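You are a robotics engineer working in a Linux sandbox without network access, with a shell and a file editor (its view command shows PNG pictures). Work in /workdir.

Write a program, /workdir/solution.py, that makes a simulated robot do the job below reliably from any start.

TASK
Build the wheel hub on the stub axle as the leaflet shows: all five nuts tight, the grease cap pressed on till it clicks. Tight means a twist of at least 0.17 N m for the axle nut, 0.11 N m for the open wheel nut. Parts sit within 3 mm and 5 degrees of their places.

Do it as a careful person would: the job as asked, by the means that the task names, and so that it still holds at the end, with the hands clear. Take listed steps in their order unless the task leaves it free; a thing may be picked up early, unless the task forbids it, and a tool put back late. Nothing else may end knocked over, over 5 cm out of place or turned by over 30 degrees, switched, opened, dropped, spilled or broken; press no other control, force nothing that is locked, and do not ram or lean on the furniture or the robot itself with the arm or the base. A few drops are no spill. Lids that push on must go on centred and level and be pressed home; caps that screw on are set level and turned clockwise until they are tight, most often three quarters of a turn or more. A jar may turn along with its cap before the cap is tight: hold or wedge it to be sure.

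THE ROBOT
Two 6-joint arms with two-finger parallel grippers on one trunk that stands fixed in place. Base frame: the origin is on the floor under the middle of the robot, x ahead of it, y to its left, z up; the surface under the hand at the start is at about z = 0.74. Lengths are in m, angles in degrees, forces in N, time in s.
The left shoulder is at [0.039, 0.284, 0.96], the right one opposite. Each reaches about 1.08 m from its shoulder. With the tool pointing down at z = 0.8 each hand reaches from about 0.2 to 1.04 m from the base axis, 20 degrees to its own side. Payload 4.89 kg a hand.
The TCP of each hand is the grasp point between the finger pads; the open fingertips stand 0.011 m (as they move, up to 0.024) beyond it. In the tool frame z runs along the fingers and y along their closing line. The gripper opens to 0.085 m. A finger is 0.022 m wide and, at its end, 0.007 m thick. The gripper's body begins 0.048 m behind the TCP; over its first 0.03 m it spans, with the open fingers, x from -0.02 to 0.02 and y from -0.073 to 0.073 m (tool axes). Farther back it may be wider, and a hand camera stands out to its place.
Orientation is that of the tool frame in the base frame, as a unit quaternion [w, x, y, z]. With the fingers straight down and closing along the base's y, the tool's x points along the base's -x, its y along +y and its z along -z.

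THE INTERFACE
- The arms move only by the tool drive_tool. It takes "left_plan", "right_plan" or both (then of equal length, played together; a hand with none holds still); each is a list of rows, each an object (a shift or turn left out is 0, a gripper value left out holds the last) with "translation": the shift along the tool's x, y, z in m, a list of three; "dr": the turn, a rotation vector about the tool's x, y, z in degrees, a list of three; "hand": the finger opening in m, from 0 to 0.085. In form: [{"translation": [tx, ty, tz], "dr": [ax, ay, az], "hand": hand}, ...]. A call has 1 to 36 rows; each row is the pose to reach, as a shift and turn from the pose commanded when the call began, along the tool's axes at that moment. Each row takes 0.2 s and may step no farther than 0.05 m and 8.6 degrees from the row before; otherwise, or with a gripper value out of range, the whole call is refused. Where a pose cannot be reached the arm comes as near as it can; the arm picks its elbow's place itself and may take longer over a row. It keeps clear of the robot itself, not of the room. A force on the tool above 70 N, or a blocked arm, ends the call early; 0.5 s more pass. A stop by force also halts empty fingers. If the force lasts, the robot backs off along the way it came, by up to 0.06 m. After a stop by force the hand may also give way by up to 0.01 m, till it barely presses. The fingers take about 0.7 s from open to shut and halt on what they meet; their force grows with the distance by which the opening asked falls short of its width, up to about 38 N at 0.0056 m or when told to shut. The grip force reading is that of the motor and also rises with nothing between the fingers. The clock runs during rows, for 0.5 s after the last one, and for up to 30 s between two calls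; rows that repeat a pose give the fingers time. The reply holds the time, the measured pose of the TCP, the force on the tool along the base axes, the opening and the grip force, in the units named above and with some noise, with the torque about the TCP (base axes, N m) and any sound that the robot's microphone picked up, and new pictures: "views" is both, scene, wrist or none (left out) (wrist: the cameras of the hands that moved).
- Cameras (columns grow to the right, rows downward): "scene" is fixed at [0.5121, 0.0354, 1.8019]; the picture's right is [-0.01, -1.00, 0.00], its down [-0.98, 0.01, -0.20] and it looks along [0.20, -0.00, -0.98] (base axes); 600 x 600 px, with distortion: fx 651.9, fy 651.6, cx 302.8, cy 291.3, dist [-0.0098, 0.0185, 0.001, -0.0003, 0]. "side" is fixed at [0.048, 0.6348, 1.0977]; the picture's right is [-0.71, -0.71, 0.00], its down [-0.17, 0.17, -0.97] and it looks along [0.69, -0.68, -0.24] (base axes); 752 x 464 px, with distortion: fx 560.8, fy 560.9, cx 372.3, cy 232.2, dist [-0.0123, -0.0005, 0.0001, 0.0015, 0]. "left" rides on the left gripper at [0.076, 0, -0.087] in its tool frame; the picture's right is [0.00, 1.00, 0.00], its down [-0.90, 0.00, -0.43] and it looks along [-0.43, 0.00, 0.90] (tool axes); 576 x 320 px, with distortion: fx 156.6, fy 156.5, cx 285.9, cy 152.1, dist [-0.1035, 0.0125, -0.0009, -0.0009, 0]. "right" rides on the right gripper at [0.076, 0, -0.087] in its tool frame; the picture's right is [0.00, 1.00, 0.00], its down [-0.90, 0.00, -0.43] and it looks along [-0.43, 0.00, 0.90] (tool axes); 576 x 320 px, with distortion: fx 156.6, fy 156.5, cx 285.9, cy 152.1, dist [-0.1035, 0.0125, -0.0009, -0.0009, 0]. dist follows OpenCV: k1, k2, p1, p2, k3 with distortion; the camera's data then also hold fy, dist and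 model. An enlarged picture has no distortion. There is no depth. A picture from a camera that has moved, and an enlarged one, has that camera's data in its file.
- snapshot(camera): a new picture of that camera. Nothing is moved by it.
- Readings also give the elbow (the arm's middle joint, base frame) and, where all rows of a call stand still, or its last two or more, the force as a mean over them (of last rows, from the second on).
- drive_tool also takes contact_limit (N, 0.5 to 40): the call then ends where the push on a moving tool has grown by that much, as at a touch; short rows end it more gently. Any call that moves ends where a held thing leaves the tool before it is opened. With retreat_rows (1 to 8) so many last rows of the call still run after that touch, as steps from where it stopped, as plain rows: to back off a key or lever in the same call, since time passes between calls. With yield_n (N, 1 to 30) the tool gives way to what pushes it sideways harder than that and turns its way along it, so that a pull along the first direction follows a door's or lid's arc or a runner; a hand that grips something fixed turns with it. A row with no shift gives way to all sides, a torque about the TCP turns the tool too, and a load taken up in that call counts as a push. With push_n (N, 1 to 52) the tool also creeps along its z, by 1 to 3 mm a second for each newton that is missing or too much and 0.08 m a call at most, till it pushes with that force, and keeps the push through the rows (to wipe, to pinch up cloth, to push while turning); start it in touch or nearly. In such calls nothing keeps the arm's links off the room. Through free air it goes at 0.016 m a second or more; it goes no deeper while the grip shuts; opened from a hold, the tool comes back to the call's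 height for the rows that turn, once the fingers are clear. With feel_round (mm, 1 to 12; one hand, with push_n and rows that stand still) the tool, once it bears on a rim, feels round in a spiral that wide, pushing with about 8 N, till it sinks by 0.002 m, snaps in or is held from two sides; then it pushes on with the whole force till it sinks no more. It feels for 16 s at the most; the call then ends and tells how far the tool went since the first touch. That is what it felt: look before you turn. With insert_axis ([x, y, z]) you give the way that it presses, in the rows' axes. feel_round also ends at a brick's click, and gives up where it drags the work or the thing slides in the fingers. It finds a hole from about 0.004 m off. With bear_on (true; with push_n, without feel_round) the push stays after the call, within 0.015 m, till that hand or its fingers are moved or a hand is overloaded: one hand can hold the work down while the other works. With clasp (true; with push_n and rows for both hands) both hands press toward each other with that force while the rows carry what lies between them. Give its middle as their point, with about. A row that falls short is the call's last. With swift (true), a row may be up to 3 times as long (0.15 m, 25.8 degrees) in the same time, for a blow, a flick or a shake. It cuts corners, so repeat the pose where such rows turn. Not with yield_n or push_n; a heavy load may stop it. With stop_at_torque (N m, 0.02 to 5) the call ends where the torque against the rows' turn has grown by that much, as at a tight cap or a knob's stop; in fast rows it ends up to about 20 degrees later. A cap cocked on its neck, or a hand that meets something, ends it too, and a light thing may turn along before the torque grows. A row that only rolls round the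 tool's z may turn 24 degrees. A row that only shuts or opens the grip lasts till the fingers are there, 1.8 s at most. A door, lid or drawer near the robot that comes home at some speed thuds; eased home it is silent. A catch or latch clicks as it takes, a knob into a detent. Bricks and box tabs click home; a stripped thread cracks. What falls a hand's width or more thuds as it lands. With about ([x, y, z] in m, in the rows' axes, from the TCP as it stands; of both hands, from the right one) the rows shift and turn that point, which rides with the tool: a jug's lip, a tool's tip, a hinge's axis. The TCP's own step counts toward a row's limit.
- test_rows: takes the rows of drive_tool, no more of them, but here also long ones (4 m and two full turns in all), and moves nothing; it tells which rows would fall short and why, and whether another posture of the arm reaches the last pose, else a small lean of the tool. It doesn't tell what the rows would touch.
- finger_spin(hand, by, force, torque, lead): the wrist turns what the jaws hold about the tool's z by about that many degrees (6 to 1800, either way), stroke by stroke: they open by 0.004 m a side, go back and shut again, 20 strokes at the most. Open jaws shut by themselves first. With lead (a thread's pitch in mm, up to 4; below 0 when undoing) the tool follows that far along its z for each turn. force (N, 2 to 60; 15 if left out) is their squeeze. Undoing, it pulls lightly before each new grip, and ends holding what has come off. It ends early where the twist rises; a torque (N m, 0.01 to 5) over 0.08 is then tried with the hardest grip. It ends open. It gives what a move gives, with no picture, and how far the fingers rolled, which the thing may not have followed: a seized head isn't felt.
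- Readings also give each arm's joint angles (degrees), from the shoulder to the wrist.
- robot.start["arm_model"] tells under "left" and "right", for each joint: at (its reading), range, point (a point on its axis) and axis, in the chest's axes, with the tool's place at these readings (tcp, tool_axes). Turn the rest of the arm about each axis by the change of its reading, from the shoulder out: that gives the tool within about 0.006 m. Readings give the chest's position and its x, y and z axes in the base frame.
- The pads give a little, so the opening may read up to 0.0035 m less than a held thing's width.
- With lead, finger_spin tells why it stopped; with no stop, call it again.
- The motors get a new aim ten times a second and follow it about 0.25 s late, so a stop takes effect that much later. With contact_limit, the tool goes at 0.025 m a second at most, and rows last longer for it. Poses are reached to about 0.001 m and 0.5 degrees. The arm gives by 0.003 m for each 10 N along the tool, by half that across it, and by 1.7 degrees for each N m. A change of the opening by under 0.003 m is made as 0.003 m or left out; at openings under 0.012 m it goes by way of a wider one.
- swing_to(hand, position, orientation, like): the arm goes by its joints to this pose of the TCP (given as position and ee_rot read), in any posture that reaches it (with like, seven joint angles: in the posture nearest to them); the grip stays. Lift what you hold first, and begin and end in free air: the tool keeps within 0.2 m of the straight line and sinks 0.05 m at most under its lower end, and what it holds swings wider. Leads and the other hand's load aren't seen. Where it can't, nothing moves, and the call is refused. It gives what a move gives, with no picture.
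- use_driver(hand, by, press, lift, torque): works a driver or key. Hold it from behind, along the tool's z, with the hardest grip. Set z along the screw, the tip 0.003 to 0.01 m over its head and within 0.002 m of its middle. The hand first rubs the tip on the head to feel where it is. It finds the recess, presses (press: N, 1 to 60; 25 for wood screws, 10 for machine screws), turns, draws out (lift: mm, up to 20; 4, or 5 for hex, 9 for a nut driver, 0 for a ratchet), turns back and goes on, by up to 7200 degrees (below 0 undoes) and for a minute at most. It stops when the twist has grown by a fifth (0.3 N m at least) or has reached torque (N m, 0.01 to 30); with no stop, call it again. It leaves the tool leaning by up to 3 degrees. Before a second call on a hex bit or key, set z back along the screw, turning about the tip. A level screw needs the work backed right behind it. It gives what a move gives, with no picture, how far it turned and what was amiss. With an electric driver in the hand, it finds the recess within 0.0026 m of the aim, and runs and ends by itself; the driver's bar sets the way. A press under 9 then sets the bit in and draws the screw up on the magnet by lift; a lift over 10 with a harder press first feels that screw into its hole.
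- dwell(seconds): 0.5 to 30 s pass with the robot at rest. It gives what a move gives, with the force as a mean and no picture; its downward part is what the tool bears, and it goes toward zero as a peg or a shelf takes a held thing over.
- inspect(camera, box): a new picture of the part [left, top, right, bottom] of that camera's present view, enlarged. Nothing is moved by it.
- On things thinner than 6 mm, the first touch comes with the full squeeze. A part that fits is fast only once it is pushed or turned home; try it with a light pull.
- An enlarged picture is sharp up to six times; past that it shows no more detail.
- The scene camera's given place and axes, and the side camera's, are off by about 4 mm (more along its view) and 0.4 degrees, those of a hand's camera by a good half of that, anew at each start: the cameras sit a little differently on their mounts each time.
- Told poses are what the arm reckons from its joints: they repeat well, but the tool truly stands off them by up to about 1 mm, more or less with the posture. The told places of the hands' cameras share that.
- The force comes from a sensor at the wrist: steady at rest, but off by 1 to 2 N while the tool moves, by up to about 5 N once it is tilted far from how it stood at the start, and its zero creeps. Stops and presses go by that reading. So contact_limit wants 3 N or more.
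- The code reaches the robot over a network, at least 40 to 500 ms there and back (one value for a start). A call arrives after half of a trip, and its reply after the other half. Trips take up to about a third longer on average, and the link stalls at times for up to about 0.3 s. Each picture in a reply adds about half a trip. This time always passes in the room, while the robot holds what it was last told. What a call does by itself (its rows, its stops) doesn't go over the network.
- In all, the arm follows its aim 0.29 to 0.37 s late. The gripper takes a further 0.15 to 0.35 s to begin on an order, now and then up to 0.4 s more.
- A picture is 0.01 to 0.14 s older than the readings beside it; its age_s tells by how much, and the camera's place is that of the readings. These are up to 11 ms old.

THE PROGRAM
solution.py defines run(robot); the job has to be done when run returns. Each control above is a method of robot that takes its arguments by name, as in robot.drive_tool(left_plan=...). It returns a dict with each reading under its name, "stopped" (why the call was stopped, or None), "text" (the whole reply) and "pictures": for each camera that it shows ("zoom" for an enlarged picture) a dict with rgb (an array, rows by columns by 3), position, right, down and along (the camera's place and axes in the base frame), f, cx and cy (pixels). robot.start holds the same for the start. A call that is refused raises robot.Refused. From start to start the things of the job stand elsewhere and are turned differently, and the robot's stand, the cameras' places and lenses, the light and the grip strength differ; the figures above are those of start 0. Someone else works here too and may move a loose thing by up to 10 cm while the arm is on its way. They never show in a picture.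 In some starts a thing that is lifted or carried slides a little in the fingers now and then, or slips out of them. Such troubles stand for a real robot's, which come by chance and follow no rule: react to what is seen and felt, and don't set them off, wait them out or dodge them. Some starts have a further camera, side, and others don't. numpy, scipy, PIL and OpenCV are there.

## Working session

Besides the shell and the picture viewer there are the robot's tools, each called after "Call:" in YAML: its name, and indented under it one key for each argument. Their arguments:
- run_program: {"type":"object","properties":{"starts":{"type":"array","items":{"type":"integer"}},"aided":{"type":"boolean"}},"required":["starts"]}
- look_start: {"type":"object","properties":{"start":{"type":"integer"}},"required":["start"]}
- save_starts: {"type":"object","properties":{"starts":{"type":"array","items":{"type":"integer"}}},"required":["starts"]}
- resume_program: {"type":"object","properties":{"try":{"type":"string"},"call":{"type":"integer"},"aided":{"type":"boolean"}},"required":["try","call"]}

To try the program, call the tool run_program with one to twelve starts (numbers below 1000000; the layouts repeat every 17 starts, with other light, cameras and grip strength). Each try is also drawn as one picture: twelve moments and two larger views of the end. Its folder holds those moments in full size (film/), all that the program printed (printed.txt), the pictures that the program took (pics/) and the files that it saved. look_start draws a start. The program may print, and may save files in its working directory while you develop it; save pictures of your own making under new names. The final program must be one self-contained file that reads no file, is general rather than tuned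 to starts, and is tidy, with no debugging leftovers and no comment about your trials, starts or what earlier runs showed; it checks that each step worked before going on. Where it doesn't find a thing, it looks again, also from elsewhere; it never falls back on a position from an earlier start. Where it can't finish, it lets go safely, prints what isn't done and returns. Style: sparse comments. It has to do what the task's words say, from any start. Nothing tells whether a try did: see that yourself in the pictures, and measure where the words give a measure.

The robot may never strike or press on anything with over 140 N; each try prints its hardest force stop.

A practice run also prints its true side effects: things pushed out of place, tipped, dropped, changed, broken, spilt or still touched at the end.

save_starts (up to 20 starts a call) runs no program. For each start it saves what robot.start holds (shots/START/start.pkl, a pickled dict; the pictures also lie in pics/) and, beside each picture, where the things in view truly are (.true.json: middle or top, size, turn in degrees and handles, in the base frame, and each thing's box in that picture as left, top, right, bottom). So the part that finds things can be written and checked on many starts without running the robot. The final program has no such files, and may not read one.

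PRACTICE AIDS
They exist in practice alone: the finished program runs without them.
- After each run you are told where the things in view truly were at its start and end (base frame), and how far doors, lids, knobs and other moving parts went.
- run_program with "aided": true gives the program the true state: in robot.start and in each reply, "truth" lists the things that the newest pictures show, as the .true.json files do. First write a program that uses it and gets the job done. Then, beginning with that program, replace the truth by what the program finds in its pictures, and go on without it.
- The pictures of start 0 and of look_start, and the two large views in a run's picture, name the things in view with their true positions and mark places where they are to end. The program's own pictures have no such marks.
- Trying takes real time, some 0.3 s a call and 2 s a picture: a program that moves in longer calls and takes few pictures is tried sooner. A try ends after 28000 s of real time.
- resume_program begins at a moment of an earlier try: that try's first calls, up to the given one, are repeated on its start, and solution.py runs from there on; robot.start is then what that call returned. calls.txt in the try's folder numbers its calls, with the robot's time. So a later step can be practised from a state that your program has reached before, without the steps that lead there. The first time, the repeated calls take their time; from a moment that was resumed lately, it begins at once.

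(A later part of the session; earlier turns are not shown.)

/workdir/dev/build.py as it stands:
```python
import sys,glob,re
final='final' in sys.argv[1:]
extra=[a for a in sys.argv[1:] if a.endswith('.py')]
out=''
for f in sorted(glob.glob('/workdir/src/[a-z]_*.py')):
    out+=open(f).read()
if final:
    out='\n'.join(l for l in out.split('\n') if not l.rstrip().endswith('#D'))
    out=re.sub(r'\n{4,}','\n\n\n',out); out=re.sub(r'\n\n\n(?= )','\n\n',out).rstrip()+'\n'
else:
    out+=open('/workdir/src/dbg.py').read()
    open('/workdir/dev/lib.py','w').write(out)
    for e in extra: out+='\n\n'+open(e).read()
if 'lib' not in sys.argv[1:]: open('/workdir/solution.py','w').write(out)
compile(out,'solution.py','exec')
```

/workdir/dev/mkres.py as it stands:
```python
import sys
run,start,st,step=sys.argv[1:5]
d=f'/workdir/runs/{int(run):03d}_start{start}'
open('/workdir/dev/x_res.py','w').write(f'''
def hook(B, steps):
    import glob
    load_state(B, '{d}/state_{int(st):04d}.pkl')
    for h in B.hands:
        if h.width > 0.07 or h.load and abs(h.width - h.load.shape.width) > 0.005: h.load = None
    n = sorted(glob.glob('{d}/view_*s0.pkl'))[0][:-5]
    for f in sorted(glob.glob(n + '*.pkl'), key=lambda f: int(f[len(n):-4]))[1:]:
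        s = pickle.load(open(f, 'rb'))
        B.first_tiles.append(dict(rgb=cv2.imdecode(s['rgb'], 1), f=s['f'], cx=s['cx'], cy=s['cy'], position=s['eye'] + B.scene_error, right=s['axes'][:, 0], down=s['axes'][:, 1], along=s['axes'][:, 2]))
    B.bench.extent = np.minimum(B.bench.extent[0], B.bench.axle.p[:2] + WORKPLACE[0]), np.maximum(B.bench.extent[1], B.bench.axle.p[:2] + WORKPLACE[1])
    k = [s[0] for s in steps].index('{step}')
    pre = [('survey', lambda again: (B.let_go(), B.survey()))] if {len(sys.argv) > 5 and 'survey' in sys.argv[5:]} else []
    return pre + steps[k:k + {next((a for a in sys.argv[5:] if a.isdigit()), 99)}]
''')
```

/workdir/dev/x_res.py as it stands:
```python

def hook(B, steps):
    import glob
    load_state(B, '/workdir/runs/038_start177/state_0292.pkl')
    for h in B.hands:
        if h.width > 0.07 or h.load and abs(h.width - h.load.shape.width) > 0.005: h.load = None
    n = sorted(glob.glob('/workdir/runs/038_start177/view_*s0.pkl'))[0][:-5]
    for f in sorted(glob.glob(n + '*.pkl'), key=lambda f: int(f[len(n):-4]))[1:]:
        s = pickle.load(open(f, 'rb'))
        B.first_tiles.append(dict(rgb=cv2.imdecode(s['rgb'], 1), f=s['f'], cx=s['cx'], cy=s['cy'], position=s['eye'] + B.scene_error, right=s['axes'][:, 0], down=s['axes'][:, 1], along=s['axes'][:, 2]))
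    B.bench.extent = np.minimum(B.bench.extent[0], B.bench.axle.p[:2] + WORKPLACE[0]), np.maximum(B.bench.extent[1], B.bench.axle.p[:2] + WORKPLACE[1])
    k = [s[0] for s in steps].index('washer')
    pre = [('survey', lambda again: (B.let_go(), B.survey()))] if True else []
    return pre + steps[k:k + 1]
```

```bash
cd /workdir && cut -c1-200 runs/039_start177/log.txt | head -120; python3 dev/mkres.py 38 179 800 "wheel nut 4" survey 2 && python3 dev/build.py dev/x_res.py
```

```text
    ===== survey
[1] 637.7 L drive_ n1 h55  [717.2  99.7 889.2] yaw -15.7 [-2.3 -8.8] F [-1.  -0.  -0.4] T [ 0.02 -0.18 -0.04] w 55.7 g 0.0 
[2] 642.1 L drive_ n17 h85  [ 321.5  550.9 1001.2] yaw -0.2 [-0.3  0.2] F [-1.2  0.8  0.1] T [-0.11 -0.19 -0.02] w 85.1 g 0.1 
    hub <hub [720.2  99.2 778.8] yaw 43.6 lean [0. 0.] m 0.00> -> <hub [719.2  99.1 779.9] yaw 43.6 lean [-0.  -0.2] m 0.85>
    stock peg(612,-276,739 0.92) wheel nut(586,-18,739 0.96) wheel nut(620,-172,739 0.95) wheel nut(547,-65,739 0.95) axle nut(854,50,739 0.93) wheel nut(697,243,739 0.92) grease cap(926,-263,739 0.83
    stock peg(612,-276,739 0.92) wheel nut(586,-18,739 0.96) wheel nut(620,-172,739 0.95) wheel nut(547,-65,739 0.95) axle nut(854,50,739 0.93) wheel nut(697,243,739 0.92) grease cap(926,-263,739 0.83
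    ===== washer
    grip <tool [ 575.4 -274.6  776. ] yaw 162.1 lean [-11.1 -34.3] m 0.00> room 5.6
[16] 665.2 R drive_ n11 h49  [ 575.3 -274.1  889.2] yaw -17.8 [-11.2 -34.1] F [-0.8 -0.9  0.5] T [ 0.08 -0.04  0.11] w 49.3 g 0.0 
[17] 668.6 R drive_ n12  {'contact_limit': 8} [ 575.4 -274.4  838.9] yaw -17.8 [-11.2 -34.1] F [-0.7 -0.6  1. ] T [ 0.05 -0.01  0.1 ] w 49.3 g 0.0 
    look <washer [ 585.  -277.7  763.9] yaw -16.9 lean [27.7 85.6] m 0.52> -> <washer [ 570.8 -276.   756.3] yaw 3.1 lean [10.5 24.2] m 0.45> [0.2, 0.21, 0.09, 0.06, 0.04, 0.45, 0.29]
    SETBACK the washer is not where it was seen
[19] 670.8 R drive_ n1 h62  [ 575.4 -274.5  839.1] yaw -18.0 [-10.7 -34.3] F [-0.8 -1.1  1. ] T [ 0.12 -0.01  0.13] w 62.4 g 0.1 
[20] 672.8 R drive_ n5   [ 575.7 -274.6  889.8] yaw -18.0 [-10.7 -34.3] F [-0.7 -0.7  0.2] T [ 0.04 -0.06  0.08] w 62.4 g 0.0 
[21] 676.0 R drive_ n11 h85  [ 319.8 -549.4  999.3] yaw -0.2 [ 0.1 -0.1] F [ 0.4 -1.   0.7] T [ 0.16  0.03 -0.01] w 85.1 g 0.1 
    hub <hub [720.2  99.2 778.8] yaw 43.6 lean [0. 0.] m 0.00> -> <hub [719.2  99.1 780. ] yaw 43.6 lean [-0.  -0.2] m 0.85>
    stock peg(612,-276,739 0.93) wheel nut(586,-18,739 0.96) axle nut(854,50,739 0.94) wheel nut(620,-172,739 0.95) wheel nut(547,-65,739 0.95) wheel nut(697,243,739 0.92) grease cap(926,-263,739 0.83
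    stock peg(612,-276,739 0.93) wheel nut(586,-18,739 0.96) axle nut(854,50,739 0.94) wheel nut(620,-172,739 0.95) wheel nut(547,-65,739 0.95) wheel nut(697,243,739 0.92) grease cap(926,-263,739 0.83
[35] 699.8 L drive_ n17 h85  [721.1 100.4 902. ] yaw -15.9 [0.4 0.1] F [-0.6  0.9 -0.6] T [-0.13 -0.08 -0.01] w 85.1 g 0.0 
    spindle <washer [718.8  97.  827.7] yaw 48.8 lean [-0.2 -1. ] m 0.35> off [-1.41 -2.18 -1.14]
[37] 703.2 L drive_ n9 h85  [720.1  99.4 904.6] yaw 44.2 [-0.1 -0. ] F [-1.   0.2  0.1] T [-0.04 -0.15 -0.01] w 85.1 g 0.1 
    spindle <washer [722.2  97.6 826.7] yaw 41.4 lean [ 0.2 -0.1] m 0.44> off [ 1.98 -1.61 -2.12]
    grip <tool [710.2   3.3 768. ] yaw -99.9 lean [35.5 -6.2] m 0.00> room 8.2
[39] 708.4 L drive_ n17 h85  [320.2 550.3 999.2] yaw -0.2 [-0.  -0.2] F [-1.3 -0.1 -0.4] T [ 0.01 -0.19 -0.02] w 85.1 g 0.1 
[40] 713.1 R drive_ n18 h49  [705.3 -20.1 890.2] yaw 79.9 [35.3 -6.3] F [-0.5 -1.8  0.6] T [ 0.16 -0.07 -0.08] w 49.3 g 0.2 
[41] 716.7 R drive_ n13  {'contact_limit': 8} [705.5 -20.  831.2] yaw 79.9 [35.3 -6.3] F [-0.4 -1.8  1.1] T [ 0.1  -0.06 -0.07] w 49.3 g 0.1 
    look <washer [711.3   9.8 755.9] yaw -99.8 lean [ 88.7 -15.5] m 0.50> -> <washer [717.2  21.  739.4] yaw 0.0 lean [0. 0.] m 0.86> [0.86, 0.22, 0.04, 0.15, 0.13, 0.39, 0.45]
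[43] 721.2 R drive_ n4 h47 {'contact_limit': 8} [717.2 -22.8 822.8] yaw 90.2 [36.3 -0.2] F [-0.6 -1.4  0.7] T [ 0.11 -0.1  -0.1 ] w 46.1 g 0.1 
[44] 724.8 R drive_ n13  {'contact_limit': 8} [717.3 -22.7 765.3] yaw 90.2 [35.8 -0. ] F [-0.2 -2.5  0.6] T [ 0.25 -0.06 -0.08] w 46.1 g 0.0 
[45] 727.5 R drive_ n9  {'contact_limit': 8} [716.9  13.3 765.6] yaw 90.2 [35.8 -0. ] F [-0.5 -1.8  0.4] T [ 0.17 -0.09 -0.11] w 46.1 g 0.2 
[46] 729.1 R drive_ n3  {'contact_limit': 8} [717.3  13.2 763.7] yaw 90.1 [35.8 -0.1] F [-0.5 -1.8  1.9] T [ 0.14 -0.07 -0.09] w 46.1 g 0.0 stopped in row 3 (right hand): CONTACT
[47] 731.4 R drive_ n1 h0  [717.7  13.  765.5] yaw 90.1 [35.9  0. ] F [-1.1 -1.6  3.2] T [ 0.15  0.02 -0.08] w 32.6 g 44.2 
[48] 732.5 R drive_ n1   [717.8  13.  765.5] yaw 90.1 [35.9  0. ] F [-0.9 -1.3  3.6] T [ 0.19 -0.09 -0.09] w 32.6 g 43.9 
[49] 734.1 R drive_ n3  {'contact_limit': 10} [716.9  13.1 769.1] yaw 90.1 [35.8  0. ] F [-0.5 -2.1  0.2] T [ 0.22 -0.08 -0.11] w 32.6 g 43.8 
[50] 736.9 R drive_ n9  {'contact_limit': 10} [718.  -22.6 769.4] yaw 90.1 [35.8  0. ] F [-0.1 -1.5  0.3] T [ 0.13 -0.04 -0.08] w 32.6 g 43.8 
[51] 738.9 R drive_ n5   [717.3 -22.3 814.7] yaw 90.1 [35.8  0. ] F [-0.5 -2.   0.2] T [ 0.2  -0.09 -0.11] w 32.6 g 43.6 
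[52] 742.8 R drive_ n15   [743.7 -91.5 814.5] yaw 20.1 [ 12.5 -33.6] F [-0.7 -1.9  0.9] T [0.15 0.01 0.1 ] w 32.6 g 43.6 
[53] 744.6 R drive_ n4  {'contact_limit': 8} [744.  -91.4 800. ] yaw 20.1 [ 12.5 -33.6] F [-0.7 -1.4  1.2] T [0.09 0.03 0.08] w 32.6 g 44.0 
[54] 747.7 R drive_ n13  {'contact_limit': 5} [744.3 -91.3 765.3] yaw 20.1 [ 12.3 -33.7] F [-0.8 -2.   1.6] T [ 0.17 -0.08  0.11] w 32.6 g 43.5 stopped in row 11 (right hand): CONTACT
[55] 749.3 R drive_ n1 h46  [744.2 -91.3 765.3] yaw 20.1 [ 12.4 -33.5] F [-1.1 -2.   1. ] T [ 0.16 -0.05  0.1 ] w 45.4 g 0.0 
    grip <tool [751.8 -88.5 760.9] yaw 160.0 lean [ 0. -0.] m 0.00> room 16.3
[56] 752.4 R drive_ n10   [744.1 -91.3 890.3] yaw 20.1 [ 12.4 -33.5] F [-0.9 -1.5  0.9] T [ 0.09 -0.02  0.05] w 45.4 g 0.1 
[57] 756.7 R drive_ n17 h85  [ 318.1 -548.4  998.1] yaw -0.1 [-0.  -0.2] F [ 0.7 -0.4 -0.1] T [ 0.07  0.08 -0.01] w 85.1 g 0.0 
[58] 761.9 L drive_ n21 h47  [751.1 -88.4 888.8] yaw -20.0 [-0.2 -0.2] F [-1.2  0.7  0.4] T [-0.11 -0.16 -0.01] w 47.4 g 0.0 
[59] 766.7 L drive_ n19  {'contact_limit': 8} [751.8 -89.  801. ] yaw -20.0 [-0.  -0.1] F [-1.   0.6  0.3] T [-0.08 -0.14  0.01] w 47.4 g 0.1 
    look <washer [751.8 -88.5 738.8] yaw -69.9 lean [-0. -0.] m 0.86> -> <washer [750.6 -89.1 739.1] yaw -0.0 lean [-0. -0.] m 0.96> [0.96, 0.42]
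[61] 768.6 L drive_ n2 h47 {'contact_limit': 8} [750.8 -88.6 801.3] yaw -20.0 [-0.  -0.1] F [-0.7  0.5 -0.2] T [-0.07 -0.11  0.  ] w 47.4 g 0.0 
[62] 771.4 L drive_ n9  {'contact_limit': 8} [750.6 -89.  761.3] yaw -20.0 [-0.  -0.1] F [-0.9  0.5  0. ] T [-0.07 -0.14  0.  ] w 47.4 g 0.0 
[63] 773.6 L drive_ n1 h0  [750.7 -89.2 762.6] yaw -20.0 [-0.  -0.2] F [-0.8  0.3  1.8] T [-0.03 -0.12 -0.02] w 33.6 g 43.6 
[64] 774.8 L drive_ n1   [750.7 -89.2 762.6] yaw -20.0 [-0.  -0.2] F [-0.6  0.1  2.4] T [ 0.07 -0.12 -0.02] w 33.6 g 43.4 
[65] 777.7 L drive_ n10   [750.2 -89.  888. ] yaw -20.0 [-0.  -0.1] F [-1.4  1.  -0.9] T [-0.14 -0.21 -0.02] w 33.6 g 43.8 
[66] 779.9 L drive_ n6   [720.3  99.5 888.3] yaw -16.0 [ 0.2 -0.1] F [-1.1  0.  -0.2] T [-0.01 -0.18  0.  ] w 33.6 g 43.0 
    load <washer [ 0.2  0.  23.5] yaw 160.0 lean [-0.   0.2] m 0.96> -> <washer [-0.2  0.1 23.8] yaw 160.0 lean [-0.   0.2] m 0.94>
[68] 782.0 L drive_ n3  {'contact_limit': 8} [720.2  99.4 879.5] yaw -16.0 [ 0.2 -0.1] F [-1.3  0.4  0.5] T [-0.07 -0.19  0.  ] w 33.6 g 43.5 
[69] 783.8 L drive_ n4  {'contact_limit': 8} [719.8  98.2 875.2] yaw -16.0 [ 0.2 -0.1] F [-0.5  0.6  0.1] T [-0.08 -0.08  0.  ] w 33.6 g 43.6 
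[70] 787.6 L drive_ n15  {'contact_limit': 6} [720.4  98.8 854.4] yaw -16.0 [-0.3 -0.2] F [-1.   0.5  1.6] T [-0.1  -0.19  0.  ] w 33.6 g 43.2 stopped in row 15 (left hand): CONTACT
    lowered <washer [720.7  98.7 830.6] yaw 4.0 lean [-0.2  0. ] m 0.94> off [ 0.45 -0.49] lowest 91.7
[71] 789.1 L drive_ n1 h47  [720.4  98.9 854.4] yaw -16.0 [-0.3 -0.2] F [-1.2  0.5  0.5] T [-0.12 -0.19 -0.01] w 46.4 g 0.0 
[72] 791.1 L drive_ n5   [720.3  99.  903.4] yaw -16.0 [-0.3 -0.2] F [-0.6  0.7  0.1] T [-0.09 -0.09 -0.02] w 46.4 g 0.0 
[73] 792.5 L drive_ n2 h85  [720.3  99.1 904.4] yaw -16.0 [-0.3 -0.2] F [-0.9  0.4 -0.2] T [-0.05 -0.14 -0.02] w 85.1 g 0.1 
    spindle <washer [720.3  99.1 829.7] yaw 44.9 lean [-0.  0.] m 0.92> off [ 0.01 -0.08  0.87]
[75] 797.4 L drive_ n17 h85  [320.  550.  999.6] yaw -0.2 [-0.1 -0.2] F [-1.   0.  -0.1] T [ 0.01 -0.14 -0.01] w 85.1 g 0.1 
```

Call:
resume_program:
  try: "038_start179"
  call: 810

```text
start 179: the program ran to its end; ended at 2247 s after 94 calls; force stops 0; side effects: none; picture: runs/040_start179/film.png
truly, at the start (base frame, m): sealed bearing middle [0.651, -0.113, 0.747], turned -54.0 degrees; sealed bearing middle [0.729, -0.059, 0.747], turned -85.0 degrees; spacer tube middle [0.828, 0.056, 0.751], turned -89.0 degrees; wheel hub middle [0.685, 0.317, 0.766], turned 175.0 degrees; thrust washer middle [0.748, -0.144, 0.759], turned -94.0 degrees; axle nut middle [0.62, 0.187, 0.747], turned 118.0 degrees; grease cap middle [0.815, -0.063, 0.756], turned 174.0 degrees; open wheel nut middle [0.61, 0.075, 0.749], turned -161.0 degrees; open wheel nut middle [0.613, 0.128, 0.749], turned -143.0 degrees; open wheel nut middle [0.764, -0.278, 0.749], turned 92.0 degrees; open wheel nut middle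 [0.628, -0.193, 0.749], turned -43.0 degrees; washer peg middle [0.748, -0.144, 0.751], turned -94.0 degrees
truly, at the end (base frame, m): sealed bearing middle [0.72, 0.1, 0.823], turned -86.0 degrees; sealed bearing middle [0.72, 0.1, 0.787], turned -73.0 degrees; spacer tube middle [0.72, 0.099, 0.805], turned -68.0 degrees; wheel hub middle [0.721, 0.1, 0.806], turned -180.0 degrees; thrust washer middle [0.72, 0.1, 0.832], turned -103.0 degrees; axle nut middle [0.72, 0.1, 0.84], turned 95.0 degrees; grease cap middle [0.721, 0.1, 0.84], turned 7.0 degrees; open wheel nut middle [0.77, 0.149, 0.813], turned -105.0 degrees; open wheel nut middle [0.671, 0.149, 0.813], turned 165.0 degrees; open wheel nut middle [0.77, 0.05, 0.813], turned 46.0 degrees; open wheel nut middle [0.671, 0.05, 0.813], turned 15.0 degrees
```

```bash
cd /workdir && grep -v "^\[" runs/040_start179/log.txt | cut -c1-190 | head -50; python3 dev/mkres.py 38 173 420 "grease cap" survey 2 && python3 dev/build.py dev/x_res.py
```

```text
    ===== survey
    hub <hub [720.7  99.4 779.2] yaw 40.7 lean [0. 0.] m 0.00> -> <hub [719.8  97.4 780.6] yaw 39.5 lean [ 0.1 -0.2] m 0.89>
    stock peg(748,-147,739 0.97) wheel nut(479,390,739 0.53)
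    stock peg(748,-147,739 0.97) wheel nut(810,-43,739 T 0.92)
    ===== wheel nut 4
    grip <tool [810.  -42.9 766.4] yaw 144.1 lean [ 0. -0.] m 0.00> room 16.4
    look <wheel nut [817.7 -48.5 748.7] yaw 38.0 lean [52.8 72.9] m 0.92> -> <wheel nut [817.2 -46.7 749.4] yaw -61.0 lean [53.8 72. ] m 0.90> [0.25, 0.9]
    grip <tool [706.1 -66.5 768.4] yaw -39.9 lean [23.1 27.6] m 0.00> room 15.9
    look <wheel nut [706.9 -67.2 748.7] yaw 165.0 lean [-57.6 -69. ] m 0.90> -> <wheel nut [705.8 -66.4 750. ] yaw -119.3 lean [57.5 69.2] m 0.93> [0.42, 0.93]
    grip <tool [ 655.4 -151.1  772.4] yaw 150.0 lean [ 0. -0.] m 0.00> room 16.0
    look <wheel nut [ 655.4 -151.1  758.2] yaw -60.0 lean [-0.  0.] m 0.93> -> <wheel nut [ 655.6 -152.2  740.1] yaw 0.0 lean [-0.  0.] m 0.94> [0.94]
    load <wheel nut [-0.1  0.  33.2] yaw 149.8 lean [-0.   0.1] m 0.94> -> <wheel nut [-0.4  0.1 33.3] yaw 149.8 lean [0.  0.1] m 0.98>
    stud <stud [765.3  45.4 801.5] yaw -50.5 lean [0. 0.] m 0.00> -> <stud [764.9  44.8 801.5] yaw -50.5 lean [-0. -0.] m 0.95>
    lowered <wheel nut [764.3  44.5 811.7] yaw -20.2 lean [-0.3  0.2] m 0.98> off [-0.57 -0.31] lowest 72.4
    spindle <wheel nut [763.1  43.9 808. ] yaw -20.6 lean [ 0.  -0.3] m 0.97> off [-1.86 -0.88  4.81]
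    spindle <wheel nut [761.4  43.2 803.3] yaw -20.4 lean [-0.2  0.3] m 0.92> off [-1.69 -0.72  0.07]
    spindle <wheel nut [760.6  42.1 803.3] yaw -24.0 lean [ 0.  -0.1] m 0.87> off [-0.8  -1.08  0.14]
    twists [0.   0.22 0.28] rest 0.006666666666666667
    ===== turning the hub as the leaflet shows
    hub <hub [720.7  99.4 779.2] yaw 34.8 lean [0. 0.] m 0.00> -> <hub [720.9  99.5 779.9] yaw 34.1 lean [-0.1 -0. ] m 0.86>
    hub <hub [720.7  99.4 779.2] yaw 45.0 lean [0. 0.] m 0.00> -> <hub [720.9  99.2 779.9] yaw 45.1 lean [-0.1 -0. ] m 0.89>
```

Call:
resume_program:
  try: "038_start173"
  call: 427

```text
start 173: the program ran to its end; ended at 1302 s after 77 calls; force stops 0; side effects: none; picture: runs/041_start173/film.png
truly, at the start (base frame, m): sealed bearing middle [0.843, 0.19, 0.747], turned -146.0 degrees; sealed bearing middle [0.601, 0.021, 0.747], turned -19.0 degrees; spacer tube middle [0.695, 0.095, 0.751], turned -20.0 degrees; wheel hub middle [0.724, 0.459, 0.766], turned 153.0 degrees; thrust washer middle [0.716, -0.181, 0.759], turned -109.0 degrees; axle nut middle [0.585, -0.08, 0.747], turned -141.0 degrees; grease cap middle [0.781, 0.054, 0.756], turned -54.0 degrees; open wheel nut middle [0.554, -0.162, 0.749], turned 158.0 degrees; open wheel nut middle [0.584, 0.222, 0.749], turned -111.0 degrees; open wheel nut middle [0.85, -0.049, 0.749], turned -67.0 degrees; open wheel nut middle [0.747, -0.107, 0.749], turned 170.0 degrees; washer peg middle [0.716, -0.181, 0.751], turned -109.0 degrees
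truly, at the end (base frame, m): sealed bearing middle [0.72, 0.2, 0.787], turned -141.0 degrees; sealed bearing middle [0.72, 0.2, 0.823], turned -42.0 degrees; spacer tube middle [0.72, 0.2, 0.805], turned 3.0 degrees; wheel hub middle [0.72, 0.2, 0.806], turned 175.0 degrees; thrust washer middle [0.72, 0.199, 0.832], turned -104.0 degrees; axle nut middle [0.72, 0.2, 0.84], turned 159.0 degrees; grease cap middle [0.72, 0.2, 0.84], turned -37.0 degrees; open wheel nut middle [0.554, -0.162, 0.749], turned 158.0 degrees; open wheel nut middle [0.774, 0.245, 0.813], turned -50.0 degrees; open wheel nut middle [0.85, -0.049, 0.749], turned -67.0 degrees; open wheel nut middle [0.752, -0.125, 0.749], turned 142.0 degrees
```

```bash
cd /workdir
python3 dev/build.py dev/x_slip.py
```

```text
(no output)
```

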